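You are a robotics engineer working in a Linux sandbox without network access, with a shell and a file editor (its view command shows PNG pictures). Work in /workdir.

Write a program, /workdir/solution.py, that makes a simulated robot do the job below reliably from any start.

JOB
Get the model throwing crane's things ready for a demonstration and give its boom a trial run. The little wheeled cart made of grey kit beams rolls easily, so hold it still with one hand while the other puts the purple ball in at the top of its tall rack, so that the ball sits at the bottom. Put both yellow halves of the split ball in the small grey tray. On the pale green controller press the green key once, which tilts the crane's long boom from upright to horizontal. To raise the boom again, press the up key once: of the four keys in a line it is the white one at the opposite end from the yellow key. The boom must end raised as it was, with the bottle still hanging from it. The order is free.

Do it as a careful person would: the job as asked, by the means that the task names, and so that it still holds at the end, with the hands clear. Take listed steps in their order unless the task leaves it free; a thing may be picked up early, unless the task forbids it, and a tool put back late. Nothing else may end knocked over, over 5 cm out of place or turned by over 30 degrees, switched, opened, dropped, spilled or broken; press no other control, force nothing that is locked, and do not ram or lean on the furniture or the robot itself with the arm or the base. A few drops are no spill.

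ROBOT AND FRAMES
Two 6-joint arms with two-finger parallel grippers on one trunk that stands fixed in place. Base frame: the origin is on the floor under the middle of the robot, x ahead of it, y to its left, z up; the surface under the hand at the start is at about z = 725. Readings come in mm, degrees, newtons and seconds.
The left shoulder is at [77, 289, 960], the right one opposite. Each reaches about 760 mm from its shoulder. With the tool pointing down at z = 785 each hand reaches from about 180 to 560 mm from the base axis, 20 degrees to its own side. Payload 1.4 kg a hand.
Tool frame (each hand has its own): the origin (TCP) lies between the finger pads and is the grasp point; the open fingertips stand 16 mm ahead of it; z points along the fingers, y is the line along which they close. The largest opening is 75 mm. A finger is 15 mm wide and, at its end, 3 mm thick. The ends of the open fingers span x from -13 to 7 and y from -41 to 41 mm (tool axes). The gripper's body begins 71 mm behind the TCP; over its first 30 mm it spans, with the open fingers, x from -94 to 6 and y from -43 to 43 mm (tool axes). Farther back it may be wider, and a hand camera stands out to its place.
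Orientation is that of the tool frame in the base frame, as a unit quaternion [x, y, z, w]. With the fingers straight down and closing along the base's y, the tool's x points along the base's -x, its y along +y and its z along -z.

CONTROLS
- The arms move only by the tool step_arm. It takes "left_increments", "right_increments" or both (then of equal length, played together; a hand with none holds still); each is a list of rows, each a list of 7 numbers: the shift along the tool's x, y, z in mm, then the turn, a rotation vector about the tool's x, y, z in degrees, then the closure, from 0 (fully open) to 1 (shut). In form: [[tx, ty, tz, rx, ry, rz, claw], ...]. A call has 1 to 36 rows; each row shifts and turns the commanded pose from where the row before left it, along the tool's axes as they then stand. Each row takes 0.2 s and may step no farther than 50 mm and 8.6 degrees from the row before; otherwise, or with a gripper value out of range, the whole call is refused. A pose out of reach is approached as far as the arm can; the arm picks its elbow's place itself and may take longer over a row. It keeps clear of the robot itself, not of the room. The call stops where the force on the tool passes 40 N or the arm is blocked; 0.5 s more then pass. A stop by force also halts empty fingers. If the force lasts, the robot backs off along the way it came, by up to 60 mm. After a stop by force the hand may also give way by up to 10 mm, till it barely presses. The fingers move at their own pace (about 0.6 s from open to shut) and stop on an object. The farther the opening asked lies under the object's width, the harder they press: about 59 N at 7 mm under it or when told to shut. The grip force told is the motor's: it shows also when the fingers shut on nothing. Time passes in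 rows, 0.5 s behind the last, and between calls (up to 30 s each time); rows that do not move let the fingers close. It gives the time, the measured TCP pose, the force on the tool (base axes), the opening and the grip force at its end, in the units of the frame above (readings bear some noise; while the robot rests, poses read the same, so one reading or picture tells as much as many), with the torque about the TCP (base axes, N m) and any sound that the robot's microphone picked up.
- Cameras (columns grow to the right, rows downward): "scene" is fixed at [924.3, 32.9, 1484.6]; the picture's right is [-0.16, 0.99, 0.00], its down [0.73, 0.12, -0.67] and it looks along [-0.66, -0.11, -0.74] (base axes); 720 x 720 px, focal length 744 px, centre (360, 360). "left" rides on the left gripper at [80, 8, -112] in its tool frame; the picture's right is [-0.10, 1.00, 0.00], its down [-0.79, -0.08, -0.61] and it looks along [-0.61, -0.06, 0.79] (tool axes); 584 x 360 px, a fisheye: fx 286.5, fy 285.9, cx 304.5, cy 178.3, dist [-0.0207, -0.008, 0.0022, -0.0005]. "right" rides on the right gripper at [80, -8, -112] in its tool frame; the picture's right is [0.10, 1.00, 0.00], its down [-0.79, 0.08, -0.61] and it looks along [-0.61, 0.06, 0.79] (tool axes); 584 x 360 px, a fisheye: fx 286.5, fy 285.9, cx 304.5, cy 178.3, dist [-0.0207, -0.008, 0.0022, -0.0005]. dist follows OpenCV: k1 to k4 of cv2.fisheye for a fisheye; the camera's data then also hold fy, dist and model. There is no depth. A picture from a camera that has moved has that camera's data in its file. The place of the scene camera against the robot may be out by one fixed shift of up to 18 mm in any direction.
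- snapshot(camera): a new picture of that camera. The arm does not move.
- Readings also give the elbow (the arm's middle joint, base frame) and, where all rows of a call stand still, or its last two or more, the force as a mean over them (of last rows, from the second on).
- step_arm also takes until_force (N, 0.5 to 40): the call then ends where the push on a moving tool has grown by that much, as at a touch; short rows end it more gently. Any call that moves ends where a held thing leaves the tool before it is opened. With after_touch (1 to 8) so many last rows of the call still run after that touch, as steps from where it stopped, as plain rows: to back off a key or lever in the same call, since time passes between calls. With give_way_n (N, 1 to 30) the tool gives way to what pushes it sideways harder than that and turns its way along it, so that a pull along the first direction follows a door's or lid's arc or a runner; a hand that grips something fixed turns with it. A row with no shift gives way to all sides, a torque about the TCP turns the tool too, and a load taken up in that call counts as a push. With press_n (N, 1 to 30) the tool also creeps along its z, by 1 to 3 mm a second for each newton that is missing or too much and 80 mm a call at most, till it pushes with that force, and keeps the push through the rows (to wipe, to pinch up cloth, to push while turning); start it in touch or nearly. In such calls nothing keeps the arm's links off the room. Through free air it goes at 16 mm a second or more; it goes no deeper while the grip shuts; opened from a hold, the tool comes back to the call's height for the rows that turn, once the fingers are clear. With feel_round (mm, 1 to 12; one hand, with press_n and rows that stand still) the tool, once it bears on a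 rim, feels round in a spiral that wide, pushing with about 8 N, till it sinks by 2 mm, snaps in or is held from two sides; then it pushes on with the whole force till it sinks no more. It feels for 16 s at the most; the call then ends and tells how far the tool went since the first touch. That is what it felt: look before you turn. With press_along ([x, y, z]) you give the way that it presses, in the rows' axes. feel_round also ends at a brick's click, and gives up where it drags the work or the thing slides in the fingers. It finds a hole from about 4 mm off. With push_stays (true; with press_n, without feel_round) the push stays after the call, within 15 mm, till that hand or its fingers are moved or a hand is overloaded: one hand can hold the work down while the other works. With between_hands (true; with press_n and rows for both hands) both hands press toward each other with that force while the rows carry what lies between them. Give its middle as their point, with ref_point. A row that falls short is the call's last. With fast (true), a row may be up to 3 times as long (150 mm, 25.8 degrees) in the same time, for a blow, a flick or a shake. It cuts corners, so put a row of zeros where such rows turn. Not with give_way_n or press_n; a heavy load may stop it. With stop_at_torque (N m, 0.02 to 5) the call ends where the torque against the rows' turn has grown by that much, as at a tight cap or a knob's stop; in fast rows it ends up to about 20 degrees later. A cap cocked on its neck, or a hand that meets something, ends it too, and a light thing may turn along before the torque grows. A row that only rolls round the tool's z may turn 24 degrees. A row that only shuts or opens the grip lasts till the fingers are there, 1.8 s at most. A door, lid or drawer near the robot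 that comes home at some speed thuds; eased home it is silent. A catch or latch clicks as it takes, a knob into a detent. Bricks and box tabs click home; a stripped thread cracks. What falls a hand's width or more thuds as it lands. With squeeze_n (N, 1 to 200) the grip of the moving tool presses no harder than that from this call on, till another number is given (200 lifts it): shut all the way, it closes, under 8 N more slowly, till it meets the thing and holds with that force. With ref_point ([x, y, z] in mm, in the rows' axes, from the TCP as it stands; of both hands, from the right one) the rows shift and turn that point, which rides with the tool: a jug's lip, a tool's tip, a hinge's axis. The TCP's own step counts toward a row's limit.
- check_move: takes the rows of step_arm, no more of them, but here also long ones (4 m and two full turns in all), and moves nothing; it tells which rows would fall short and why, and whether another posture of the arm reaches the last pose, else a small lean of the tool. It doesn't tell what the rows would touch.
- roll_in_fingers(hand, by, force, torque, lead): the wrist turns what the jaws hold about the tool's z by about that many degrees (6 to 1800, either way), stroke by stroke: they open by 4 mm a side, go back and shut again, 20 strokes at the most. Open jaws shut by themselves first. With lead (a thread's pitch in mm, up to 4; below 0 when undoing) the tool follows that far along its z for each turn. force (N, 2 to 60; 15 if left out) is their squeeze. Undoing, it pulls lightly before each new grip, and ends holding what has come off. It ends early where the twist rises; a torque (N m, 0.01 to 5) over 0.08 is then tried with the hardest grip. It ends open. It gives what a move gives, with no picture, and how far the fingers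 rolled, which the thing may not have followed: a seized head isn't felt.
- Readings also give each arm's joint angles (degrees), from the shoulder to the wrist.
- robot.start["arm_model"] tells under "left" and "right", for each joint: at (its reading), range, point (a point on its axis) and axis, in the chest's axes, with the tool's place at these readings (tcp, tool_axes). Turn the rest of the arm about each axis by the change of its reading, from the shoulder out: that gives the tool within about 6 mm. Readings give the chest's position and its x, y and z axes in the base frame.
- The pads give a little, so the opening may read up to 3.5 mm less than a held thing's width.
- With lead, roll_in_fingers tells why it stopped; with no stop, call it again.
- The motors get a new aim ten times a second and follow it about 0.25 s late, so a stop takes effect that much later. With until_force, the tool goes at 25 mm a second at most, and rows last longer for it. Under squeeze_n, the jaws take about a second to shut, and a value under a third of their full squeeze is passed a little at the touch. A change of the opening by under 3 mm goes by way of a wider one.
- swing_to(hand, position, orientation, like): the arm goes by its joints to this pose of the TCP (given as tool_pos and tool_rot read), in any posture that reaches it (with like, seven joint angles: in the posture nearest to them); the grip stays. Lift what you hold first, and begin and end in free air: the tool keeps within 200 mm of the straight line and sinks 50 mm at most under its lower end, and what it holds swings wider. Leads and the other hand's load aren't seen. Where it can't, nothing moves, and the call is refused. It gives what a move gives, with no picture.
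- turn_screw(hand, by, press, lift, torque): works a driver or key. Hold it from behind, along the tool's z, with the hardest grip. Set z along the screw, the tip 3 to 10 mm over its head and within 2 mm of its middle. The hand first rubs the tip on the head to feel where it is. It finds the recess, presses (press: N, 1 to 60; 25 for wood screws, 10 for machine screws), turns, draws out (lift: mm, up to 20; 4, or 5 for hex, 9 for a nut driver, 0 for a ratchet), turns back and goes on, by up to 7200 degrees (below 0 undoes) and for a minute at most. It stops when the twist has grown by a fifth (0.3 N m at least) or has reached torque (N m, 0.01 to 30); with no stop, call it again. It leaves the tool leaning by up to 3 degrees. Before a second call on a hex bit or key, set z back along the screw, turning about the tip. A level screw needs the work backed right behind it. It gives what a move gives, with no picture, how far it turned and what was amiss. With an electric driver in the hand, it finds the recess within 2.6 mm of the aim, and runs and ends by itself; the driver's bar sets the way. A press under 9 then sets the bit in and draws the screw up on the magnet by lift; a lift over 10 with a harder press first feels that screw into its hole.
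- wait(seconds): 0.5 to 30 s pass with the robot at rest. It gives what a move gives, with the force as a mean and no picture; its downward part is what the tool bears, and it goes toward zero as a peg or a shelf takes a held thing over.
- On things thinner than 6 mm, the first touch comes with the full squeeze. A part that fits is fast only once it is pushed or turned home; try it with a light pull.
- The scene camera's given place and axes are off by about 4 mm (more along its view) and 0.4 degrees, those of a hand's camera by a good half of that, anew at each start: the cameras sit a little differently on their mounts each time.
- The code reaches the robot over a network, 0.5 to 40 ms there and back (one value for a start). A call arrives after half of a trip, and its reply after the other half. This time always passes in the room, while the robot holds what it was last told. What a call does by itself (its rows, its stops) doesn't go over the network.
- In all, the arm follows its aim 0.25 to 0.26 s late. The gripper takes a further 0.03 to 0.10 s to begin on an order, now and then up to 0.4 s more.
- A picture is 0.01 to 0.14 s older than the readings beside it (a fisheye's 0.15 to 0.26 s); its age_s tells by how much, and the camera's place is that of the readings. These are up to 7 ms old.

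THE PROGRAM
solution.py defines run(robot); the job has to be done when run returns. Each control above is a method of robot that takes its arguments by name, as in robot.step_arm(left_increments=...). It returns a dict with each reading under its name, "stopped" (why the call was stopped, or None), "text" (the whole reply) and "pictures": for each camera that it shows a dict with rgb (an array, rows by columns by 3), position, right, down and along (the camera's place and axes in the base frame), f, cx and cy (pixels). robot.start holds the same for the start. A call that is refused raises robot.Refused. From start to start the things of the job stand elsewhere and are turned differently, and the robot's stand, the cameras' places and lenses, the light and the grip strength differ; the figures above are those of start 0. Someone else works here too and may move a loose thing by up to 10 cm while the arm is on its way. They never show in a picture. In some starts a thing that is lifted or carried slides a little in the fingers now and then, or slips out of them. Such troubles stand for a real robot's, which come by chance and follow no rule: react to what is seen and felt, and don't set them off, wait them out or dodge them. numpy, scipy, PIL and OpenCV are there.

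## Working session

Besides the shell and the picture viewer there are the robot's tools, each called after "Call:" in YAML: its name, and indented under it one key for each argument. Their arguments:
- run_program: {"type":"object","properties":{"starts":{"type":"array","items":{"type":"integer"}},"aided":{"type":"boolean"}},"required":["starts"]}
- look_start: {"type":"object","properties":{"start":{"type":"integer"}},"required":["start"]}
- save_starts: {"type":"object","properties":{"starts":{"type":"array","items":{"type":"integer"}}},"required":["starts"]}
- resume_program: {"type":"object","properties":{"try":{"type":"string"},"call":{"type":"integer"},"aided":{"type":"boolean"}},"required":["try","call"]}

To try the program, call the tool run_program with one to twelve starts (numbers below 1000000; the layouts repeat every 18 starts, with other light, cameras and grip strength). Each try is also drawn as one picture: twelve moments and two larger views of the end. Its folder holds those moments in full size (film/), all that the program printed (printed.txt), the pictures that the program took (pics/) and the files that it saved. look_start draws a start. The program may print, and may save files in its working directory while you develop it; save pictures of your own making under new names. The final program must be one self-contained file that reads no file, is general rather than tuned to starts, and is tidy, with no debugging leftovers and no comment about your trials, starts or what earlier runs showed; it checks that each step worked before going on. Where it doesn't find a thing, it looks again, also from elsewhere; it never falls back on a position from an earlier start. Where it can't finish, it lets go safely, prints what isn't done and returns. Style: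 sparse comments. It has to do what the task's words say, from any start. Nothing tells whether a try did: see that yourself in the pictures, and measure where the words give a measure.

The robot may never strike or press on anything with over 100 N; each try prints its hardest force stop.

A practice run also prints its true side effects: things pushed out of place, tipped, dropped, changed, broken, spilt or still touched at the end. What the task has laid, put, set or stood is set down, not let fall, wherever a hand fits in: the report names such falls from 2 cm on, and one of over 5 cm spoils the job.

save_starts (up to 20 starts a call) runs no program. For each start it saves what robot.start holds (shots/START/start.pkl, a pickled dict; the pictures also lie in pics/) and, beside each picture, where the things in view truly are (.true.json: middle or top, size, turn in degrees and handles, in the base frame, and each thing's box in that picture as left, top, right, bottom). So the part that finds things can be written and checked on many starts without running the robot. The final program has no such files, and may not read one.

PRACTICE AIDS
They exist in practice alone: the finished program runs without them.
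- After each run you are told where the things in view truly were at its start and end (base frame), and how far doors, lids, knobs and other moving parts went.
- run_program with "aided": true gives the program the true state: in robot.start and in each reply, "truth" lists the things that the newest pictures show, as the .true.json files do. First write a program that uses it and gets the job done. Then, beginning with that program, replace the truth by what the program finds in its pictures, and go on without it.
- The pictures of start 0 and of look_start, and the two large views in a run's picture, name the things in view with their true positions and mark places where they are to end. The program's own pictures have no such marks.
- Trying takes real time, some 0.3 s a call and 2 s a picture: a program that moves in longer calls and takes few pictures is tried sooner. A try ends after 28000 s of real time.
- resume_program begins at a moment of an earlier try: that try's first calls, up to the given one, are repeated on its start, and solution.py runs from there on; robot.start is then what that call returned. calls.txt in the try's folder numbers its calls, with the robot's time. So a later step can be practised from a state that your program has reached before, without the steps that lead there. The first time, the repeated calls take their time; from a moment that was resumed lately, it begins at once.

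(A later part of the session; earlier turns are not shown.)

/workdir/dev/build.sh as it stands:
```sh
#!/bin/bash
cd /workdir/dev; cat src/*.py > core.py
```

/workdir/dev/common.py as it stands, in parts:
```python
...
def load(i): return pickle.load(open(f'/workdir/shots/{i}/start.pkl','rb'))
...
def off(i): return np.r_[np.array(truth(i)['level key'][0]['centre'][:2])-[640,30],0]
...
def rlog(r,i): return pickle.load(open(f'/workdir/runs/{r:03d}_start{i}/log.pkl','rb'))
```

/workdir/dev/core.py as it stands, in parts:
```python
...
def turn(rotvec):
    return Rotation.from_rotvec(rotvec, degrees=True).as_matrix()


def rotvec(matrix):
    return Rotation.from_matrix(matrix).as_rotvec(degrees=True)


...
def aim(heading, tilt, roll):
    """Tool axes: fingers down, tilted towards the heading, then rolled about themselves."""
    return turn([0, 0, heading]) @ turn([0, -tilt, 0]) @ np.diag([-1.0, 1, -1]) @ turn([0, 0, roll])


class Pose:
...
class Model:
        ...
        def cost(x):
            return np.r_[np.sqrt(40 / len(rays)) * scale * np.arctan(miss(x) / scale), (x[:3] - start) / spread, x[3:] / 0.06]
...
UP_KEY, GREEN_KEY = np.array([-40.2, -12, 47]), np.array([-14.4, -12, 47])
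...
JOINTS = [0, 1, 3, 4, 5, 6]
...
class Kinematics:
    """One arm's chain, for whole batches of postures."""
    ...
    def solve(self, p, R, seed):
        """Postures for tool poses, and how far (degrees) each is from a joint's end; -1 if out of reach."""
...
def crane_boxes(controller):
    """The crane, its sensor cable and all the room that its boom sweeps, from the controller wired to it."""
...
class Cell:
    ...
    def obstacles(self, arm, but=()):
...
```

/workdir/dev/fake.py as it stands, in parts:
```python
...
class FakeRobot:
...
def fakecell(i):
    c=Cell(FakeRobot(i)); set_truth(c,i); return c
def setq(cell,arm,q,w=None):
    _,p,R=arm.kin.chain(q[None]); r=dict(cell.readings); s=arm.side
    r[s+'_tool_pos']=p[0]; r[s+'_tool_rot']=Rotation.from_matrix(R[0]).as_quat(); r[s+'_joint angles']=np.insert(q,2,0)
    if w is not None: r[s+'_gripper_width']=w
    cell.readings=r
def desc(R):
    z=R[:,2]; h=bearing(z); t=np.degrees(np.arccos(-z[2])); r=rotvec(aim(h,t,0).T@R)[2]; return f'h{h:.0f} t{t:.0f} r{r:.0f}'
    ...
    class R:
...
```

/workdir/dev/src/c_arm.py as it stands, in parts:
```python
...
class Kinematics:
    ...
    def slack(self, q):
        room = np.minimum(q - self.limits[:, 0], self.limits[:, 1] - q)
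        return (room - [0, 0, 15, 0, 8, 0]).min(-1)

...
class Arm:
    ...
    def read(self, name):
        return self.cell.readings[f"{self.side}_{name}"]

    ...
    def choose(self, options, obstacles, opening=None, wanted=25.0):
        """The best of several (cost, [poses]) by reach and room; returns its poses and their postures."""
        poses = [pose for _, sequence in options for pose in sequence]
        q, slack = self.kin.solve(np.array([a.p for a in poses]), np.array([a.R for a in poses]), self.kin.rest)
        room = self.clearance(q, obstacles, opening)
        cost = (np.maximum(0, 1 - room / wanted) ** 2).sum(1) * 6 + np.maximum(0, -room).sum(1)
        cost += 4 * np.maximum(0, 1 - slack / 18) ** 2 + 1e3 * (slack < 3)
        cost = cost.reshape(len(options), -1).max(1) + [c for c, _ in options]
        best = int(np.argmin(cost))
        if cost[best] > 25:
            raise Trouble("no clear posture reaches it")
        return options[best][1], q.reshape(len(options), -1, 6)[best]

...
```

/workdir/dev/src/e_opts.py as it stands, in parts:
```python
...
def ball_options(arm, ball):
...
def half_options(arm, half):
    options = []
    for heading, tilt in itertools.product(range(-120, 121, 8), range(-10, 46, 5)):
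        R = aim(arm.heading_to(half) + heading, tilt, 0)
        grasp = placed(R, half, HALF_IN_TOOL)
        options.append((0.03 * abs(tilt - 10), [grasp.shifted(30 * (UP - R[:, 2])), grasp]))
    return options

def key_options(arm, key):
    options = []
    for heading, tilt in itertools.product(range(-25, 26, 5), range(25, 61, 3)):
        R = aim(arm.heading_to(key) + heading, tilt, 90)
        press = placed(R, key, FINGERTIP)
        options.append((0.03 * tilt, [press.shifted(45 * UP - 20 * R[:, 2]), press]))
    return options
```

Call:
run_program:
  starts: [0]
  aided: true

```text
start 0: the program ran to its end; ended at 85 s after 77 calls; force stops 2, the hardest at 40 N; side effects: none; picture: runs/006_start0/film.png
truly, at the start (base frame, mm): ball cart middle [323.0, -133.0, 834.0], turned -87.0 degrees; plastic ball middle [499.0, -235.0, 751.0], turned -77.0 degrees; cart ball rack top [315.0, -140.0, 770.0], turned -87.0 degrees; half of a split ball middle [525.0, 155.0, 738.0], turned -55.0 degrees; grey scrap tray top [431.0, 78.0, 728.0], turned -135.0 degrees; half of a split ball middle [502.0, -35.0, 738.0], turned -135.0 degrees; level key middle [640.0, 30.0, 770.0], slid to -0.0 (shut 0.0, open 2.0); up key middle [652.0, 52.0, 770.0], slid to -0.0 (shut 0.0, open 2.0); ball gate middle [282.0, -138.0, 781.0], turned to 0.0 degrees (shut 0.0, open 95.0); cart lamp key middle [379.0, -130.0, 796.0], slid to -0.0 (shut 0.0, open 2.0); cart wheel middle [362.0, -198.0, 753.0], turned to 0.0 degrees (shut 0.0, open 360.0); cart wheel middle [355.0, -65.0, 753.0], turned to 0.0 degrees (shut 0.0, open 360.0); cart front wheel middle [254.0, -190.0, 736.0], turned to 0.0 degrees (shut 0.0, open 360.0); cart front wheel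 middle [249.0, -83.0, 736.0], turned to 0.0 degrees (shut 0.0, open 360.0); scrap tray middle [431.0, 78.0, 742.0], turned -135.0 degrees; angle sensor cable middle [586.0, 183.0, 810.0]
truly, at the end (base frame, mm): ball cart middle [323.0, -133.0, 834.0], turned -87.0 degrees; plastic ball middle [499.0, -235.0, 751.0], turned -77.0 degrees; cart ball rack top [315.0, -140.0, 770.0], turned -87.0 degrees; half of a split ball middle [525.0, 155.0, 738.0], turned -55.0 degrees; grey scrap tray top [415.0, 91.0, 728.0], turned -142.0 degrees; half of a split ball middle [502.0, -35.0, 738.0], turned -135.0 degrees; level key middle [640.0, 30.0, 770.0], slid to -0.0 (shut 0.0, open 2.0); up key middle [652.0, 52.0, 770.0], slid to -0.0 (shut 0.0, open 2.0); scrap tray middle [415.0, 91.0, 742.0], turned -142.0 degrees; cart wheel middle [355.0, -65.0, 753.0], turned to 0.0 degrees (shut 0.0, open 360.0); cart lamp key middle [379.0, -130.0, 796.0], slid to -0.0 (shut 0.0, open 2.0); throw key middle [614.0, -17.0, 770.0], slid to -0.0 (shut 0.0, open 2.0); arm key middle [626.0, 6.0, 770.0], slid to -0.0 (shut 0.0, open 2.0); crane controller middle [643.0, 11.0, 747.0], turned -119.0 degrees; ball gate middle [282.0, -138.0, 781.0], turned to 0.0 degrees (shut 0.0, open 95.0); cart front wheel middle [249.0, -83.0, 736.0], turned to 0.0 degrees (shut 0.0, open 360.0)
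truly, parts that move: level key slides from 0 (shut) to 2 (open) mm: -0 at the start, -0 to -0 on the way, -0 at the end; up key slides from 0 (shut) to 2 (open) mm: -0 at the start, -0 to -0 on the way, -0 at the end; ball gate turns from 0 (shut) to 95 (open) degrees: 0 at the start, 0 to 0 on the way, 0 at the end; cart lamp key slides from 0 (shut) to 2 (open) mm: -0 at the start, -0 to -0 on the way, -0 at the end; cart wheel turns from 0 (shut) to 360 (open) degrees: 0 at the start, 0 to 0 on the way, 0 at the end; cart wheel turns from 0 (shut) to 360 (open) degrees: 0 at the start, 0 to 0 on the way, 0 at the end; cart front wheel turns from 0 (shut) to 360 (open) degrees: 0 at the start, 0 to 0 on the way, 0 at the end; cart front wheel turns from 0 (shut) to 360 (open) degrees: 0 at the start, 0 to 0 on the way, 0 at the end
eft hand): the force on the tool passed its limit at 40 N (the readings are from after the stop); the commanded pose is now the measured one
real 181
```

```bash
cd /workdir/runs/006_start0; cat out.txt; cat > /tmp/v.py <<'E'
import sys; sys.path.insert(0,'/workdir/dev')
from common import *
L=rlog(6,0)
print([(k,e['tag']) for k,e in enumerate(L)])
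E
python3 /tmp/v.py
```

```text
h-20 t28 r90
ctl 0.414117693901062 [  8.3 -10.3  21.8] [-3.7 -4.1  1.3]
over 14.2 [618.5  32.6 802.2] cmd- [20.8 -9.6 25.6] F [-21.3, 12.4, -1.4] w 0.0 41.7
ctl 0.3442345857620239 [ 12.  -15.   16.1] [-2.5 -3.6  2.2]
over 16.8 [619.1  32.5 786.7] cmd- [ 24.9 -15.2  22.5] F [-1.6, 0.9, -4.7] w 0.0 41.2
down 17.6 [623.9  29.9 790. ] cmd- [ 20.3 -12.7  17.2] F [-0.9, 0.7, -4.2] w 0.0 41.9
down 18.4 [635.5  22.4 818.7] cmd- [  8.8  -5.3 -13.5] F [-0.4, 0.7, -1.1] w 0.0 41.9
off 19.8 [613.5  40.9 860.7] cmd- [ 10.1  -5.7 -11.9] F [8.9, -6.8, 1.1] w 0.0 41.8
h-8 t34 r90
ctl 0.5686802268028259 [ 2.4 -7.5 19.1] [-5. -5.  1.]
over 32.8 [633.9  52.  844.3] cmd- [  9.9  -4.7 -20.1] F [-12.4, 7.1, 0.1] w 0.0 42.0
ctl 0.5235528945922852 [ 1.5 -7.9 20.1] [-4.4 -5.1  1.5]
over 34.8 [634.8  52.  835.6] cmd- [  9.2  -6.2 -23.3] F [-5.6, 2.5, 1.0] w 0.0 41.9
down 35.6 [634.6  51.9 832.8] cmd- [  9.6  -6.3 -22.5] F [-8.7, 4.9, 1.1] w 0.0 42.0
off 36.9 [621.2  61.1 854.2] cmd- [10.8 -6.4 -7.4] F [-3.9, 2.2, -0.7] w 0.0 42.3
h47 t30 r-0
seen [  5.  -12.3   9.2] (1, np.float64(0.6224716885109001))
at 55.7 [509.4 141.8 806.1] cmd- [ 11.2  -9.2 -16.9] F [-5.5, 4.0, 0.7] w 71.7 0.0
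seen [-3.  -3.  -1.5] (1, np.float64(0.6480250941066927))
at 56.8 [515.6 140.3 781.6] cmd- [  7.1  -5.2 -21.9] F [-0.2, -0.1, 2.8] w 71.7 0.0
shut 63.2 [513.1 141.1 776.5] cmd- [  9.6  -6.  -16.8] F [0.3, 0.0, 0.7] w 0.2 0.0
up 64.6 [509.5 143.4 813.3] cmd- [13.2 -8.3 -3.6] F [-1.5, -0.2, -1.7] w 0.2 0.0
h37 t30 r-0
put 70.9 [398.3  60.  775.2] cmd- [  7.8  -5.6 -18.2] F [-0.2, 1.4, 1.6] w 0.2 0.0
h-37 t15 r-0
seen [  2.9 -14.9  13.6] (1, np.float64(0.8442041932990517))
at 80.5 [491.3 -36.5 817.6] cmd- [  5.9  -7.5 -20.9] F [-11.2, 10.0, -0.1] w 72.2 0.0
seen [  7.3 -10.7  11.4] (1, np.float64(0.6406835612606503))
at 81.7 [490.8 -39.6 804.6] cmd- [ 16.8 -17.4 -26. ] F [-15.6, 13.1, -0.8] w 72.2 0.1
  !! 74 stopped in row 1 (left hand): the force on the tool passed its limit at 40 N (the readings are from after the stop); the commanded pose is now the measured one ['stops so far: 1, the hardest at 40 N', 'stopped in row 1 (left hand): the force on the tool passed its limit at 40 N (the readings are from after the stop); the commanded pose is now the measured one']
shut 84.0 [471.7 -24.6 769.3] cmd- [-2.   1.3  2.6] F [9.0, -7.0, -1.8] w 63.4 0.1
  !! 77 stopped in row 3 (left hand): the force on the tool passed its limit at 40 N (the readings are from after the stop); the commanded pose is now the measured one ['stops so far: 2, the hardest at 40 N', 'stopped in row 3 (left hand): the force on the tool passed its limit at 40 N (the readings are from after the stop); the commanded pose is now the measured one']
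Traceback (most recent call last):
  File "/workdir/dev/harness.py", line 21, in wrap_run
    try: fn(rec)
         ~~^^^^^
  File "/workdir/dev/x2.py", line 35, in run
    G=pick(L,h,half_options(L,h),('halves',),GOLD,(1,),HALF_IN_TOOL,15); c.halves.pop(0)
  File "/workdir/dev/x2.py", line 17, in pick
    arm.move(arm.command.shifted(50*UP)); st(arm,'up'); look(arm,'up')
    ~~~~~~~~^^^^^^^^^^^^^^^^^^^^^^^^^^^^
  File "/workdir/dev/core.py", line 632, in move
    self.check(self.play([goal], stride))
    ~~~~~~~~~~^^^^^^^^^^^^^^^^^^^^^^^^^^^
  File "/workdir/dev/core.py", line 656, in check
    raise Trouble(f"the {self.side} arm was stopped: {stopped}")
core.Trouble: the left arm was stopped: stopped in row 3 (left hand): the force on the tool passed its limit at 40 N (the readings are from after the stop); the commanded pose is now the measured one
real 181
[(0, 'key'), (1, 'key'), (2, 'key7'), (3, 'down'), (4, 'down'), (5, 'after'), (6, 'after'), (7, 'after'), (8, 'after'), (9, 'after'), (10, 'after'), (11, 'after'), (12, 'after'), (13, 'key'), (14, 'key'), (15, 'key7'), (16, 'down'), (17, 'after'), (18, 'after'), (19, 'after'), (20, 'after'), (21, 'after'), (22, 'after'), (23, 'after'), (24, 'after'), (25, 'pick'), (26, 'pick'), (27, 'open'), (28, 'shut'), (29, 'up'), (30, 'tray'), (31, 'put'), (32, 'let'), (33, 'left'), (34, 'pick'), (35, 'pick'), (36, 'open'), (37, 'shut')]
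```

View /workdir/runs/006_start0/film.png

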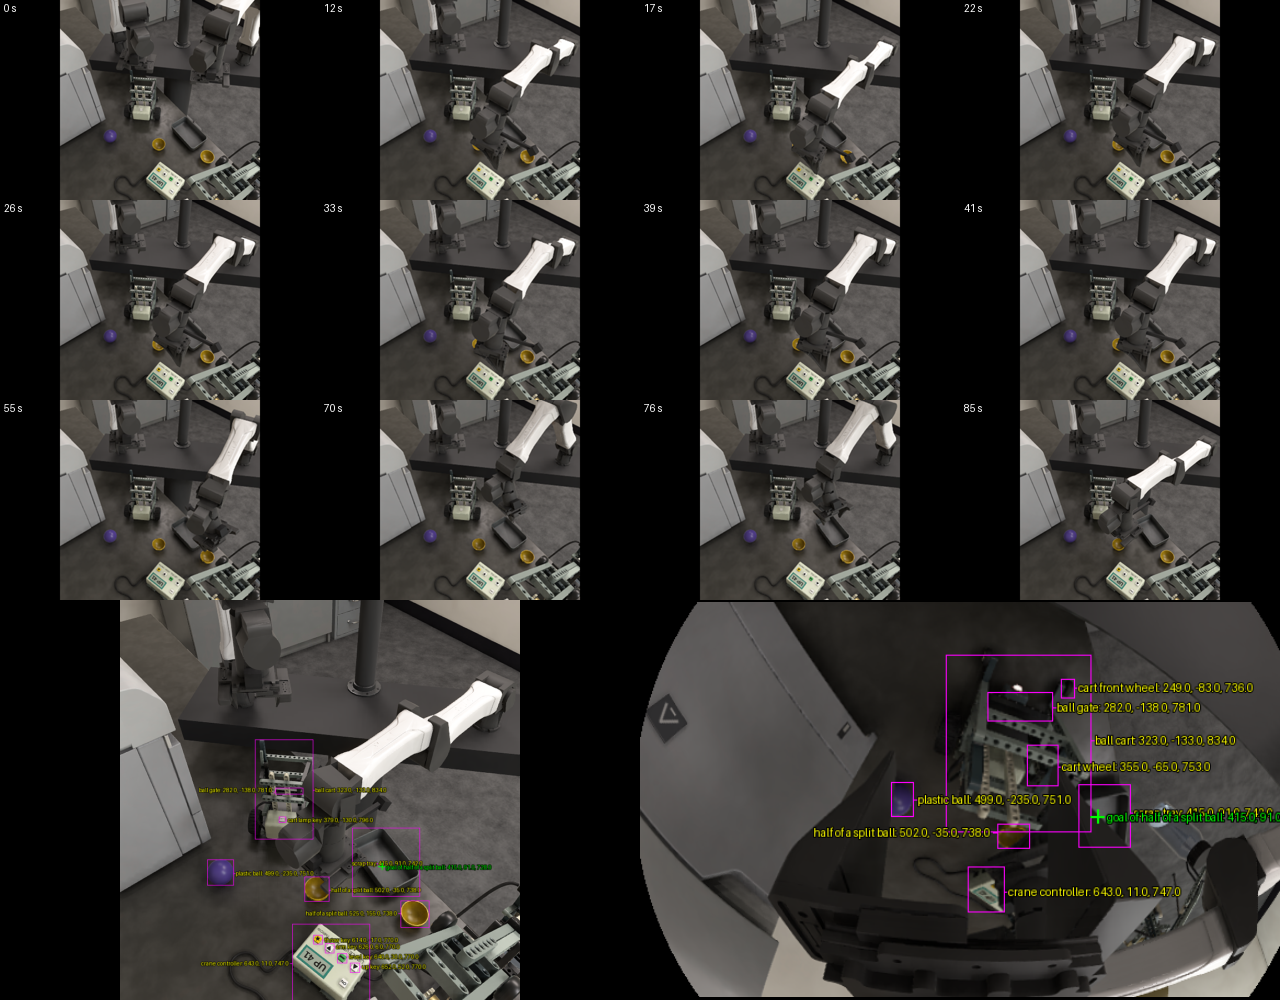

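```bash
cd /workdir/runs/006_start0; cat > /tmp/v.py <<'E'
import sys; sys.path.insert(0,'/workdir/dev')
from fake import *
r,i,side=sys.argv[1],int(sys.argv[2]),sys.argv[3]; a,b=int(sys.argv[4]),int(sys.argv[5])
C=pickle.load(open(f'/workdir/runs/{int(r):03d}_start{i}/calls.pkl','rb'))
s=load(i%18); cmd=Pose(s[side+'_tool_pos'],Rotation.from_quat(s[side+'_tool_rot']).as_matrix())
for n,(name,kw,r) in enumerate(C,1):
    if name=='snapshot': continue
    rows=kw.get(side+'_increments',[])
    for row in rows: cmd=cmd@Pose(row[:3],turn(row[3:6]))
    P=Pose(r[side+'_tool_pos'],Rotation.from_quat(r[side+'_tool_rot']).as_matrix())
    if a<=n<=b: print(n,name[:4],len(rows),r['clock'],'cmd',cmd.p,'err',P.p-cmd.p,rotvec(P.R@cmd.R.T),'q',np.array(r[side+'_joint angles']),'F',r[side+'_force'],[l for l in r['text'].split('\n') if not l.startswith(('left_','right_','chest','clock','left j','right j'))])
E
cp /tmp/v.py /workdir/dev/calls.py; python3 /workdir/dev/calls.py 6 0 left 1 20; python3 /workdir/dev/calls.py 5 0 left 1 14
```

```text
1 step 0 5.3 cmd [316.4 110.  962. ] err [0.1 0.  0. ] [0. 0. 0.] q [32.5 17.9  0.  87.8 73.7 90.3 32.3] F [0.0, -0.3, -0.5] []
2 step 3 6.8 cmd [316.4 110.  962. ] err [ 0.  -0.1  0. ] [0. 0. 0.] q [32.5 17.9  0.  87.8 73.7 90.3 32.3] F [-0.2, 0.4, 0.9] []
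3 step 21 11.8 cmd [623.6  35.2 848.8] err [-1.7 -2.   2. ] [-0.3  0.3 -0. ] q [ 30.6  67.9   0.   34.8  49.8  94.6 -80.4] F [3.0, -1.7, 0.1] []
5 step 2 14.2 cmd [639.3  23.  827.8] err [-20.8   9.6 -25.6] [ 2.   4.1 -0.1] q [ 30.9  79.9   0.   20.2  57.   94.7 -80.3] F [-21.3, 12.4, -1.4] ['left hand out of reach, approached as far as the arm can: row 2 (row 2: the arm is stretched; short by 9.0 mm and 0.0 degrees)']
7 step 2 16.8 cmd [644.   17.3 809.2] err [-24.9  15.2 -22.5] [ 2.3  4.6 -0. ] q [ 30.9  83.6   0.   16.1  57.9  94.8 -80.3] F [-1.6, 0.9, -4.7] ['left hand out of reach, approached as far as the arm can: row 2 (row 2: the arm is stretched; short by 11.0 mm and 0.0 degrees)']
9 step 1 17.6 cmd [644.2  17.2 807.2] err [-20.3  12.7 -17.2] [1.6 3.3 0. ] q [ 30.8  84.8   0.   13.2  58.1  94.7 -80.3] F [-0.9, 0.7, -4.2] []
11 step 1 18.4 cmd [644.3  17.1 805.2] err [-8.8  5.3 13.5] [-0.7 -0.4 -0.1] q [ 30.9  81.    0.   16.2  54.6  94.8 -80.3] F [-0.4, 0.7, -1.1] []
13 step 4 19.8 cmd [623.6  35.2 848.8] err [-10.1   5.7  11.9] [-0.2  0.1 -0.1] q [ 30.4  62.2   0.   43.9  46.3  94.7 -80.7] F [8.9, -6.8, 1.1] []
16 wait 0 22.0 cmd [623.6  35.2 848.8] err [-12.9   7.1   6.7] [0.2 0.7 0.1] q [ 30.4  62.2   0.   44.7  46.4  94.7 -80.7] F [5.5, -3.6, 0.7] []
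19 wait 0 24.1 cmd [623.6  35.2 848.8] err [-12.8   7.2   6.7] [0.2 0.7 0.1] q [ 30.4  62.2   0.   44.7  46.4  94.7 -80.7] F [5.5, -3.7, 0.0] []
1 step 0 4.8 cmd [316.4 110.  962. ] err [0.1 0.  0. ] [0. 0. 0.] q [32.5 17.9  0.  87.8 73.7 90.3 32.3] F [0.0, -0.3, -0.5] []
2 step 3 6.4 cmd [316.4 110.  962. ] err [ 0.  -0.1  0. ] [0. 0. 0.] q [32.5 17.9  0.  87.8 73.7 90.3 32.3] F [-0.2, 0.4, 0.9] []
3 step 21 11.2 cmd [623.7  35.3 861.8] err [-2.9 -1.8  1.2] [-0.4  0.3  0.1] q [ 30.7  67.7   0.   32.5  52.4  94.6 -80.2] F [-11.6, 6.5, -0.7] []
5 step 2 12.2 cmd [627.6  33.8 833.6] err [ 0.3 -3.   9.3] [-0.8 -0.4  0.2] q [ 30.5  69.8   0.   33.2  48.6  94.6 -80.3] F [0.9, -1.5, 2.2] []
6 step 1 13.0 cmd [627.3  36.9 824.3] err [-3.  -1.7 -8.2] [0.2 1.  0.2] q [ 30.3  70.9   0.   36.5  46.   94.6 -80.5] F [10.7, -5.8, 0.2] []
7 step 2 13.9 cmd [630.7  35.5 841.8] err [ 1.2 -2.7  9.5] [-0.9 -1.   0.2] q [ 30.2  70.3   0.   30.6  50.1  94.6 -80.7] F [-13.0, 7.0, -0.3] []
8 step 2 14.9 cmd [626.4  36.6 824.1] err [ -5.6   1.5 -13.5] [0.8 1.8 0.1] q [ 30.3  70.7   0.   37.7  46.   94.6 -80.6] F [14.2, -8.3, -2.0] []
10 step 3 16.0 cmd [623.7  35.3 861.8] err [-0.1  0.9 -4.1] [-0.3  0.2  0.1] q [ 30.3  68.    0.   33.1  51.3  94.6 -80.7] F [-7.0, 4.0, -1.4] []
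11 step 3 17.6 cmd [623.7  35.3 861.8] err [-0.2  0.8 -3.7] [-0.1  0.4  0.1] q [ 30.3  68.4   0.   32.2  52.   94.6 -80.7] F [7.9, -2.9, -0.2] []
12 step 27 23.8 cmd [510.4 139.5 807.9] err [-1.9 -2.1 -5.6] [-0.   0.9 -0.6] q [ 24.9  48.1   0.   77.7  44.4 117.8  68.3] F [5.8, -3.4, -0.7] []
14 step 2 24.8 cmd [515.  144.4 782.8] err [ 3.3 -2.9  7.8] [-0.8 -0.9 -0. ] q [ 24.   49.2   0.   78.8  40.1 117.8  68. ] F [2.5, -1.8, 1.4] []
```

```bash
cd /workdir/dev; cat > jerr.py <<'E'
from fake import *
import sys
r,i,side=sys.argv[1],int(sys.argv[2]),sys.argv[3]; a,b=int(sys.argv[4]),int(sys.argv[5])
C=pickle.load(open(f'/workdir/runs/{int(r):03d}_start{i}/calls.pkl','rb'))
s=load(i%18); kin=Kinematics(s,side); cmd=Pose(s[side+'_tool_pos'],Rotation.from_quat(s[side+'_tool_rot']).as_matrix())
last=np.array(s[side+'_joint angles'])[JOINTS]; lastq=last
for n,(name,kw,r) in enumerate(C,1):
    if name=='snapshot' or 'clock' not in r: continue
    rows=kw.get(side+'_increments',[])
    for row in rows: cmd=cmd@Pose(row[:3],turn(row[3:6]))
    P=Pose(r[side+'_tool_pos'],Rotation.from_quat(r[side+'_tool_rot']).as_matrix())
    q=np.array(r[side+'_joint angles'])[JOINTS]
    (qc,qm),_=kin.solve(np.array([cmd.p,P.p]),np.array([cmd.R,P.R]),q)
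    if a<=n<=b and (rows or name=='wait'): print(f'{n:3d} {name[:4]} {len(rows):2d} {r["clock"]:5.1f} dcmd',np.array2string(qc-last,formatter={'float':lambda x:f'{x:6.1f}'}),'err',np.array2string(qm-qc,formatter={'float':lambda x:f'{x:5.1f}'}),'tcp',P.p-cmd.p,'q3',q[2], r['stopped'] or '')
    last=qc
    if r['stopped']: cmd=P
E
python3 jerr.py 5 0 left 1 60;  python3 jerr.py 5 0 right 1 60; python3 jerr.py 5 3 left 1 30
```

```text
  2 step  3   6.4 dcmd [   0.0    0.0    0.0    0.0    0.0    0.0] err [  0.0   0.0  -0.0   0.0   0.0   0.0] tcp [ 0.  -0.1  0. ] q3 87.8 
  3 step 21  11.2 dcmd [  -2.0   50.4  -56.0  -21.3    4.6 -113.0] err [  0.2  -0.7   0.9  -0.1  -0.3   0.5] tcp [-2.9 -1.8  1.2] q3 32.5 
  5 step  2  12.2 dcmd [  -0.1    2.2    2.0   -4.2   -0.0   -0.1] err [  0.1  -0.6  -0.7   0.5  -0.3   0.5] tcp [ 0.3 -3.   9.3] q3 33.2 
  6 step  1  13.0 dcmd [  -0.3   -0.9    3.8   -3.0   -0.1   -0.2] err [  0.2   1.3  -1.1   0.8  -0.1   0.6] tcp [-3.  -1.7 -8.2] q3 36.5 
  7 step  2  13.9 dcmd [  -0.1    2.2   -8.4    6.2   -0.0   -0.0] err [  0.1  -1.5   1.3  -1.1  -0.0   0.4] tcp [ 1.2 -2.7  9.5] q3 30.6 
  8 step  2  14.9 dcmd [   0.1   -2.6    9.1   -6.5    0.1    0.1] err [  0.1   1.3  -0.4   1.0  -0.1   0.3] tcp [ -5.6   1.5 -13.5] q3 37.7 
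 10 step  3  16.0 dcmd [   0.3   -1.0   -6.5    7.6    0.1    0.2] err [ -0.2  -0.3   1.4  -1.1  -0.3   0.1] tcp [-0.1  0.9 -4.1] q3 33.1 
 11 step  3  17.6 dcmd [   0.0    0.0   -0.0    0.0    0.0    0.0] err [ -0.1   0.3   0.2  -0.1  -0.2   0.1] tcp [-0.2  0.8 -3.7] q3 32.2 
 12 step 27  23.8 dcmd [  -5.7  -21.0   46.2   -8.0   23.4  149.6] err [  0.2   0.9  -0.4   0.1  -0.5  -0.5] tcp [-1.9 -2.1 -5.6] q3 77.7 
 14 step  2  24.8 dcmd [  -0.8    2.8    1.1   -4.3   -0.1   -0.9] err [  0.0  -0.9  -0.2  -0.1  -0.4   0.1] tcp [ 3.3 -2.9  7.8] q3 78.8 
 15 step  1  25.5 dcmd [  -0.2   -0.1    2.2   -2.2   -0.0   -0.2] err [  0.0  -0.7  -0.1   0.1  -0.4   0.1] tcp [ 1.6 -2.   5.5] q3 81.2 
 16 step  1  26.3 dcmd [   0.0    0.2   -0.9    0.7    0.0    0.0] err [ -0.0  -0.8   0.6  -0.2  -0.3   0.1] tcp [-0.6 -0.7  3.2] q3 81.1 
 17 step  1  27.0 dcmd [   0.0    0.3   -1.2    0.9    0.0    0.0] err [ -0.0  -1.0   0.9  -0.8  -0.4  -0.1] tcp [ 0.3 -1.2  3.7] q3 80.1 
 19 step  2  28.0 dcmd [   0.9   -3.2   -1.2    4.8    0.2    1.0] err [ -0.3   0.7   1.1  -0.5  -0.5  -0.5] tcp [ -5.6   3.5 -10.5] q3 79.0 
 20 step 31  36.3 dcmd [   6.6   -6.3    2.5   15.2  -38.2 -164.4] err [ -0.1   0.8  -0.1  -0.3   0.4   0.4] tcp [ 1.   2.  -5.3] q3 80.5 
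 22 step  2  37.3 dcmd [   0.2    1.3    2.0   -3.3   -0.0    0.2] err [ -0.1  -0.4  -0.1   0.1   0.3   0.4] tcp [1.2 1.  3.5] q3 82.4 
 23 step  1  38.0 dcmd [   0.2    0.2    0.6   -0.8   -0.0    0.2] err [ -0.2  -0.6  -0.0   0.2   0.3   0.2] tcp [1.5 2.  4.3] q3 83.0 
 25 step  2  39.0 dcmd [  -0.4   -1.5   -2.5    4.1    0.0   -0.4] err [ -0.0   0.7   0.9  -0.4   0.4   0.5] tcp [-3.8  3.9 -8.6] q3 81.4 
 26 step 23  44.2 dcmd [   1.1  -23.0    7.3   14.1   10.3  127.9] err [ -0.2   0.9  -0.4   0.2  -0.2  -0.4] tcp [ 1.4  0.2 -3. ] q3 87.4 
 34 step  3  61.0 dcmd [   0.0    0.0    0.0    0.0    0.0    0.0] err [ -0.2   0.8  -0.4   0.2  -0.2  -0.5] tcp [ 1.3  0.1 -2.1] q3 87.4 
 35 step 20  67.0 dcmd [  12.0    4.6   58.2 -119.9  -38.0  -53.4] err [ -0.1  -0.4  -0.0  -0.1   0.5   0.4] tcp [ 2.4 -0.2  2.6] q3 146.0 
 37 step  2  68.0 dcmd [   2.5    4.4   -3.4   -2.0    2.1    1.7] err [ -0.2  -0.5   0.5   0.3  -0.3  -0.3] tcp [-1.4  2.5  0.3] q3 143.2 
 38 step  1  68.8 dcmd [   0.1    0.4   -0.7    0.2    0.1    0.1] err [ -0.3  -0.3   0.5  -0.2  -0.5  -0.4] tcp [-0.4  2.   1.1] q3 142.4 
 40 step  2  69.7 dcmd [  -2.6   -4.8    4.1    1.8   -2.2   -1.7] err [  0.3   0.9   0.0  -1.2   0.4   0.4] tcp [-0.1 -1.1 -2.8] q3 146.0 
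  1 step 14   4.8 dcmd [  -3.2  -14.8    7.2    7.7    0.1  -18.1] err [  0.1   0.1  -0.1  -0.2  -0.2   0.3] tcp [ 0.8  1.7 -0.3] q3 102.9 
 27 step 18  50.0 dcmd [  -9.6   45.1  -19.3  -28.6   26.9   73.3] err [  0.1  -0.5  -0.4   0.6  -0.3  -0.4] tcp [0.2 2.  5. ] q3 83.4 
 29 step  3  51.2 dcmd [  -0.9    2.9    2.3   -5.6   -0.0   -1.0] err [  0.0  -0.8  -0.5   0.6  -0.3  -0.2] tcp [2.6 1.9 7.8] q3 85.5 
 30 step  1  51.9 dcmd [  -0.2    0.2    1.6   -1.9   -0.0   -0.2] err [  0.1  -0.7  -0.4   0.3  -0.3  -0.1] tcp [2.5 2.4 6.4] q3 87.1 
 32 step  3  53.1 dcmd [   1.1   -3.1   -3.9    7.6    0.1    1.2] err [ -0.3   0.9   0.2  -0.1  -0.2  -0.7] tcp [-2.9 -2.6 -7.3] q3 83.9 
 33 step 23  59.6 dcmd [   9.7  -44.9   19.2   28.4  -27.1  -73.0] err [ -0.2   0.6  -0.6  -0.2   0.4   0.1] tcp [ 3.9 -0.  -0.1] q3 102.4 
 41 step  3  71.1 dcmd [   0.0   -0.0    0.0   -0.0    0.0    0.0] err [ -0.2   0.4  -0.5  -0.3   0.3   0.1] tcp [3.5 0.1 0.1] q3 102.5 
 42 step 18  77.0 dcmd [  14.5   10.8   -3.5  -12.1    6.6  -48.0] err [ -0.2  -0.4  -0.3  -0.3  -0.4   0.4] tcp [1.4 1.7 2.5] q3 99.1 
 44 step  2  78.0 dcmd [  -0.0    0.5    4.1   -4.6   -0.0   -0.0] err [ -0.1  -0.2  -0.5   0.1  -0.3   0.1] tcp [1.3 1.4 3.2] q3 102.9 
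 45 step  1  78.7 dcmd [  -0.0   -0.3    1.1   -0.8   -0.0   -0.0] err [ -0.1   0.1  -0.4   0.1  -0.3   0.1] tcp [0.8 1.  0.9] q3 104.2 
 46 step  1  79.5 dcmd [  -0.0    0.1   -0.6    0.5   -0.0   -0.0] err [ -0.1  -0.1   0.3  -0.4  -0.3   0.1] tcp [-0.1  0.4 -1.3] q3 104.2 
 47 step  1  80.2 dcmd [  -0.0    0.1   -0.7    0.5   -0.0   -0.0] err [ -0.1  -0.1   0.5  -0.4  -0.3   0.2] tcp [-0.8 -0.  -1.7] q3 103.8 
 49 step  2  81.2 dcmd [   0.1   -0.4   -3.9    4.3    0.0    0.1] err [ -0.1   0.2   0.6  -0.3  -0.3   0.1] tcp [-1.5 -0.9 -3.7] q3 100.0 
  2 step  3   6.6 dcmd [   0.0    0.0    0.0    0.0    0.0    0.0] err [ -0.0   0.0  -0.0   0.0   0.0  -0.0] tcp [0.1 0.  0. ] q3 90.2 
  3 step 21  11.4 dcmd [  -1.1   51.8  -58.4  -21.9    5.3 -111.9] err [  0.3  -0.7  -0.1   0.5  -0.2   0.3] tcp [-2.1 -3.1  6.6] q3 31.6 
  5 step  2  12.4 dcmd [  -0.1    2.2    2.0   -4.2   -0.0   -0.1] err [  0.2  -1.0   0.3   0.1  -0.1   0.3] tcp [-0.8 -2.9  8.4] q3 34.3 
  6 step  1  13.1 dcmd [  -0.3   -0.3    2.6   -2.3   -0.1   -0.3] err [  0.3  -1.5   0.9  -0.1  -0.2   0.3] tcp [-1.4 -3.4  9.8] q3 37.2 
  8 step  3  14.3 dcmd [   0.4   -1.9   -4.5    6.5    0.2    0.3] err [  0.0   1.1   0.6  -0.3  -0.3   0.0] tcp [ -3.4   0.4 -15.5] q3 32.9 
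  9 step  3  15.8 dcmd [  -0.0   -0.0    0.0   -0.0    0.0    0.0] err [  0.0   0.5  -0.5   0.4  -0.3   0.1] tcp [-1.1 -0.5 -3.3] q3 31.0 
 10 step 25  22.8 dcmd [  -9.4  -34.7   70.9  -27.0   19.3  131.9] err [  0.2   0.9  -0.8   0.6  -0.3  -0.2] tcp [-0.7 -1.9 -3.8] q3 101.9 
 12 step  2  23.8 dcmd [  -0.8    3.8    0.5   -4.6   -0.2   -0.8] err [  0.1  -0.5  -0.1   0.2  -0.1   0.2] tcp [ 1.1 -1.9  4.1] q3 102.9 
 13 step  1  24.5 dcmd [  -0.2    0.2    0.8   -1.1   -0.1   -0.2] err [  0.1  -0.5  -0.6   0.5  -0.0   0.2] tcp [ 2.9 -2.4  5.4] q3 103.4 
 14 step  1  25.2 dcmd [   0.0   -0.1    0.6   -0.5    0.0    0.0] err [  0.1  -0.4  -0.5   0.7   0.0   0.3] tcp [ 1.6 -1.7  4.2] q3 104.1 
 16 step  3  26.4 dcmd [   1.0   -3.9   -1.9    6.1    0.3    1.0] err [ -0.2   0.7   0.2  -0.0  -0.3  -0.2] tcp [-2.9  1.7 -6. ] q3 103.1 
 17 step 30  34.4 dcmd [  16.3    6.2  -20.3   33.4  -34.1 -146.7] err [ -0.3   0.0   0.3  -0.2   0.4   0.4] tcp [ 0.9  3.5 -1.3] q3 82.9 
 19 step  2  35.4 dcmd [   0.2    1.4    1.9   -3.4   -0.0    0.2] err [ -0.2  -0.8  -0.3   0.3   0.5   0.3] tcp [3.5 1.  6.8] q3 84.2 
 20 step  1  36.1 dcmd [   0.4    0.1    1.5   -1.7   -0.0    0.4] err [ -0.3  -0.6  -0.3   0.4   0.4  -0.2] tcp [3.7 1.3 6. ] q3 85.6 
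 22 step  2  37.0 dcmd [  -0.6   -1.5   -3.4    5.0    0.0   -0.6] err [  0.0   0.8   0.6  -0.3   0.4   0.2] tcp [-2.4  3.3 -7.8] q3 83.1 
 23 step 24  42.4 dcmd [  -5.8  -23.4    7.7   15.6    9.6  126.8] err [  0.1   0.6  -0.3  -0.1  -0.4  -0.1] tcp [ 0.6 -2.2 -2. ] q3 89.8 
```

```bash
cd /workdir/dev; python3 calls.py 6 0 left 56 77 | cut -c1-330; python3 -c "
from fake import *
s=load(0); print(s['arm_model']['left']['range'])"
```

```text
57 step 4 64.6 cmd [522.7 135.1 809.7] err [-13.2   8.3   3.6] [ 0.3  0.5 -0.2] q [ 24.4  46.7   0.   77.7  45.5 118.3  68.2] F [-1.5, -0.2, -1.7] []
59 step 12 69.5 cmd [406.1  54.4 805. ] err [-10.1   9.1   8.7] [ 0.1  0.4 -0.2] q [ 41.3  35.    0.   97.9  40.5 119.1  75.9] F [6.3, -5.3, -1.6] []
61 step 4 70.9 cmd [406.1  54.4 757. ] err [-7.8  5.6 18.2] [-0.7 -0.6 -0.2] q [ 41.4  39.3   0.  100.9  31.9 119.1  76.1] F [-0.2, 1.4, 1.6] []
63 step 3 72.5 cmd [406.1  54.4 757. ] err [-6.4  5.2 17.2] [-1.  -1.  -0.1] q [ 41.4  39.4   0.  100.9  31.4 119.2  76.1] F [0.7, 1.1, 1.6] []
65 step 4 73.9 cmd [406.1  54.4 805. ] err [-13.   10.5   4.6] [ 0.4  0.6 -0.2] q [ 41.3  35.1   0.   98.8  40.  119.2  76.1] F [0.9, -1.8, -2.8] []
67 step 3 75.6 cmd [406.1  54.4 805. ] err [-12.3  10.2   5.9] [ 0.4  0.6 -0.2] q [ 41.4  35.1   0.   98.5  40.2 119.2  76.1] F [0.3, 0.8, -1.5] []
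68 step 15 79.2 cmd [491.1 -26.8 812.5] err [-8.8  5.4 18.6] [-0.4 -1.   0.1] q [37.4 62.6  0.  42.7 58.6 90.4  0.3] F [2.5, -3.4, 0.2] []
70 step 2 80.5 cmd [497.2 -44.  796.7] err [-5.9  7.5 20.9] [-0.8 -1.5 -0. ] q [38.1 70.   0.  31.5 61.8 90.5  0.7] F [-11.2, 10.0, -0.1] []
72 step 2 81.7 cmd [507.6 -57.  778.6] err [-16.8  17.4  26. ] [-0.1 -0.5 -0.2] q [38.3 76.   0.  22.3 66.3 90.5  0.9] F [-15.6, 13.1, -0.8] ["left hand out of reach, approached as far as the arm can: row 2 (row 2: the arm can't take that pose from this posture; short by 13.0 mm and 0.0 degrees)"]
74 step 3 83.0 cmd [507.6 -57.  778.6] err [-37.9  33.7  -6.7] [ 4.2  5.  -0.2] q [38.3 77.5  0.  26.6 67.5 90.4  0.9] F [3.0, -2.1, -1.6] ['stops so far: 1, the hardest at 40 N', 'stopped in row 1 (left hand): the force on the tool passed its limit at 40 N (the readings are from after the stop); the commanded pose is now the me
75 wait 0 84.0 cmd [507.6 -57.  778.6] err [-35.9  32.4  -9.3] [ 4.   4.7 -0.1] q [38.3 78.1  0.  25.8 67.2 90.4  0.9] F [9.0, -7.0, -1.8] ['stops so far: 1, the hardest at 40 N']
77 step 4 85.1 cmd [503.2 -53.3 828.3] err [-42.8  36.9 -46.1] [ 5.7  6.9 -0.2] q [38.3 76.8  0.  25.6 71.6 90.3  0.9] F [4.0, -3.1, -1.3] ['stops so far: 2, the hardest at 40 N', 'stopped in row 3 (left hand): the force on the tool passed its limit at 40 N (the readings are from after the stop); the commanded pose is now the me
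[[-148.0, 173.0], [-88.0, 118.0], [0.0, 0.0], [2.0, 175.0], [-88.0, 88.0], [2.0, 178.0], [-118.0, 118.0]]
```

```bash
cd /workdir/dev
python3 - <<'E'
p='/workdir/dev/src/c_arm.py'; s=open(p).read()
s=s.replace("return (room - [0, 0, 15, 0, 8, 0]).min(-1)","return (room - [0, 0, 0, 0, 8, 0]).min(-1)")
s=s.replace('''        cost += 4 * np.maximum(0, 1 - slack / 18) ** 2 + 1e3 * (slack < 3)
''','''        cost += 4 * np.maximum(0, 1 - slack / 18) ** 2 + 1e3 * (slack < 3) + (np.maximum(0, 68 - q[:, 2]) / 14) ** 3
''')
s=s.replace("return options[best][1], q.reshape(len(options), -1, 6)[best]","self.cost = cost[best]\n        return options[best][1], q.reshape(len(options), -1, 6)[best]")
open(p,'w').write(s)
p='/workdir/dev/src/e_opts.py'; s=open(p).read()
s=s.replace("range(-25, 26, 5), range(25, 61, 3)","range(-25, 26, 5), range(25, 66, 3)")
s=s.replace("range(-120, 121, 8), range(-10, 46, 5)","range(-120, 121, 8), range(-10, 51, 5)")
open(p,'w').write(s)
E
./build.sh; cat > t1.py <<'E'
from fake import *
for i in range(18):
    c=fakecell(i); L,R=c.left,c.right; o=[]
    def ch(arm,opts,obs,w):
        try:
            P,q=arm.choose(opts,obs,w); return f'{desc(P[1].R)} e{q[:,2].min():.0f} c{arm.cost:.1f}'
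        except Trouble: return '--'
    for a,b,park in((L,R,(230,-200,1010)),(R,L,(230,230,1010))):
        q,_=b.kin.solve(np.array([park],float),aim(0,0,0)[None],b.joints); setq(c,b,q[0])
    ko=lambda a: c.obstacles(a,('crane','halves'))+crane_boxes(c.controller)[1:]
    o+=['G '+ch(L,key_options(L,c.controller(GREEN_KEY)),ko(L),0),'U '+ch(L,key_options(L,c.controller(UP_KEY)),ko(L),0)]
    for h in c.halves:
        c2=c.halves; c.halves=[k for k in c2 if k is not h]
        o+=['hL '+ch(L,half_options(L,h),c.obstacles(L,('table',)),72)]+(['hR '+ch(R,half_options(R,h),c.obstacles(R,('table',)),72)] if h[1]<60 else []); c.halves=c2
    o+=['b '+ch(R,ball_options(R,c.ball),c.obstacles(R,('ball','table')),72)]
    print(i,off(i)[:2].astype(int),' | '.join(o))
E
python3 t1.py
```

```text
0 [0 0] G h-25 t37 r90 e64 c1.1 | U h-13 t40 r90 e62 c1.3 | hL h47 t30 r-0 e78 c0.6 | hL h-37 t25 r-0 e64 c0.5 | hR h39 t15 r-0 e61 c0.3 | b h-69 t27 r0 e84 c0.4
1 [ 35 -36] G h-27 t52 r90 e64 c1.6 | U h-9 t61 r90 e61 c2.0 | hL h39 t35 r0 e78 c1.1 | hL h-30 t35 r0 e44 c22.3 | hR h-17 t20 r0 e56 c6.7 | b h-64 t36 r15 e68 c0.8
2 [ 35 -36] G h-27 t52 r90 e64 c1.6 | U h-9 t61 r90 e61 c2.0 | hL h39 t35 r0 e81 c0.8 | hL h-86 t40 r0 e41 c18.2 | hR h66 t20 r0 e60 c5.9 | b h-7 t27 r-15 e77 c0.6
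3 [0 0] G h-25 t37 r90 e64 c1.1 | U h-13 t40 r90 e62 c1.3 | hL h34 t30 r0 e103 c0.6 | hL h-89 t50 r0 e66 c1.4 | hR h42 t10 r0 e61 c0.1 | b h-84 t36 r0 e66 c0.6
4 [0 0] G h-25 t37 r90 e64 c1.1 | U h-13 t40 r90 e62 c1.3 | hL h43 t35 r0 e93 c2.7 | hL h-101 t40 r0 e52 c6.1 | hR h71 t15 r-0 e57 c4.7 | b h-73 t36 r15 e73 c1.4
5 [0 0] G h-25 t37 r90 e64 c1.1 | U h-13 t40 r90 e62 c1.3 | hL h48 t35 r0 e75 c2.3 | hL h-53 t20 r0 e68 c0.3 | hR h-22 t20 r-0 e66 c0.3 | b h-83 t27 r-0 e64 c0.4
6 [ 0 70] G h-19 t31 r90 e66 c0.9 | U h-7 t34 r90 e63 c1.1 | hL h48 t35 r-0 e91 c1.8 | hL h-111 t35 r0 e48 c3.8 | hR h61 t20 r0 e48 c10.1 | b h-19 t27 r-30 e81 c0.8
7 [-36 -36] G h-24 t34 r90 e63 c1.1 | U h-12 t40 r90 e67 c1.2 | hL h50 t35 r0 e72 c4.3 | hL h-60 t35 r0 e64 c2.3 | hR h56 t10 r0 e71 c0.0 | b h-73 t27 r0 e77 c0.3
8 [0 0] G h-25 t37 r90 e64 c1.1 | U h-13 t43 r90 e67 c1.3 | hL h40 t30 r0 e91 c0.6 | hL h-101 t45 r0 e58 c4.8 | hR h71 t15 r-0 e59 c4.8 | b h-83 t27 r0 e64 c0.7
9 [0 0] G h-25 t37 r90 e64 c1.1 | U h-13 t40 r90 e62 c1.3 | hL h38 t15 r0 e82 c0.4 | hL h-61 t25 r0 e61 c0.6 | hR h-17 t20 r0 e64 c0.4 | b h-81 t27 r0 e77 c0.6
10 [0 0] G h-25 t37 r90 e64 c1.1 | U h-13 t40 r90 e62 c1.3 | hL h47 t25 r0 e83 c0.4 | hL h-79 t35 r0 e59 c1.9 | hR h76 t15 r0 e58 c0.5 | b h-75 t45 r15 e73 c1.5
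11 [ 35 -36] G h-27 t52 r90 e64 c1.6 | U h-9 t61 r90 e61 c2.0 | hL h54 t30 r-0 e73 c0.8 | hL h-86 t40 r0 e41 c18.4 | hR h66 t20 r0 e60 c5.9 | b h-65 t45 r-0 e60 c0.8
12 [-1 70] G h-19 t31 r90 e66 c0.9 | U h-7 t34 r90 e63 c1.1 | hL h42 t35 r0 e104 c0.8 | hL h-31 t15 r0 e62 c0.2 | hR h77 t30 r-0 e63 c0.7 | b h-69 t27 r0 e65 c0.7
13 [0 0] G h-25 t37 r90 e64 c1.1 | U h-13 t43 r90 e67 c1.3 | hL h35 t35 r0 e103 c0.8 | hL h-37 t25 r0 e64 c0.5 | hR h7 t15 r-0 e60 c0.4 | b h-82 t27 r-15 e55 c3.4
14 [-36 -36] G h-24 t34 r90 e63 c1.1 | U h-12 t40 r90 e67 c1.2 | hL h49 t30 r-0 e78 c0.7 | hL h-106 t40 r0 e55 c4.9 | hR h69 t5 r-0 e63 c2.5 | b h-37 t9 r-120 e80 c0.4
15 [  0 -71] G h-26 t49 r90 e64 c1.5 | U h-8 t58 r90 e61 c1.9 | hL h34 t30 r0 e89 c0.7 | hL h-51 t35 r0 e61 c1.0 | hR h-40 t10 r0 e63 c0.0 | b h-90 t18 r0 e71 c0.2
16 [0 0] G h-25 t37 r90 e64 c1.1 | U h-13 t43 r90 e67 c1.3 | hL h42 t40 r0 e91 c4.4 | hL h-101 t40 r0 e52 c5.5 | hR h63 t15 r-0 e59 c4.5 | b h-77 t45 r0 e67 c1.5
17 [0 0] G h-25 t37 r90 e64 c1.1 | U h-13 t40 r90 e62 c1.3 | hL h41 t30 r0 e94 c0.6 | hL h-101 t40 r0 e52 c5.5 | hR h63 t15 r0 e59 c4.5 | b h-57 t36 r15 e68 c0.7
```

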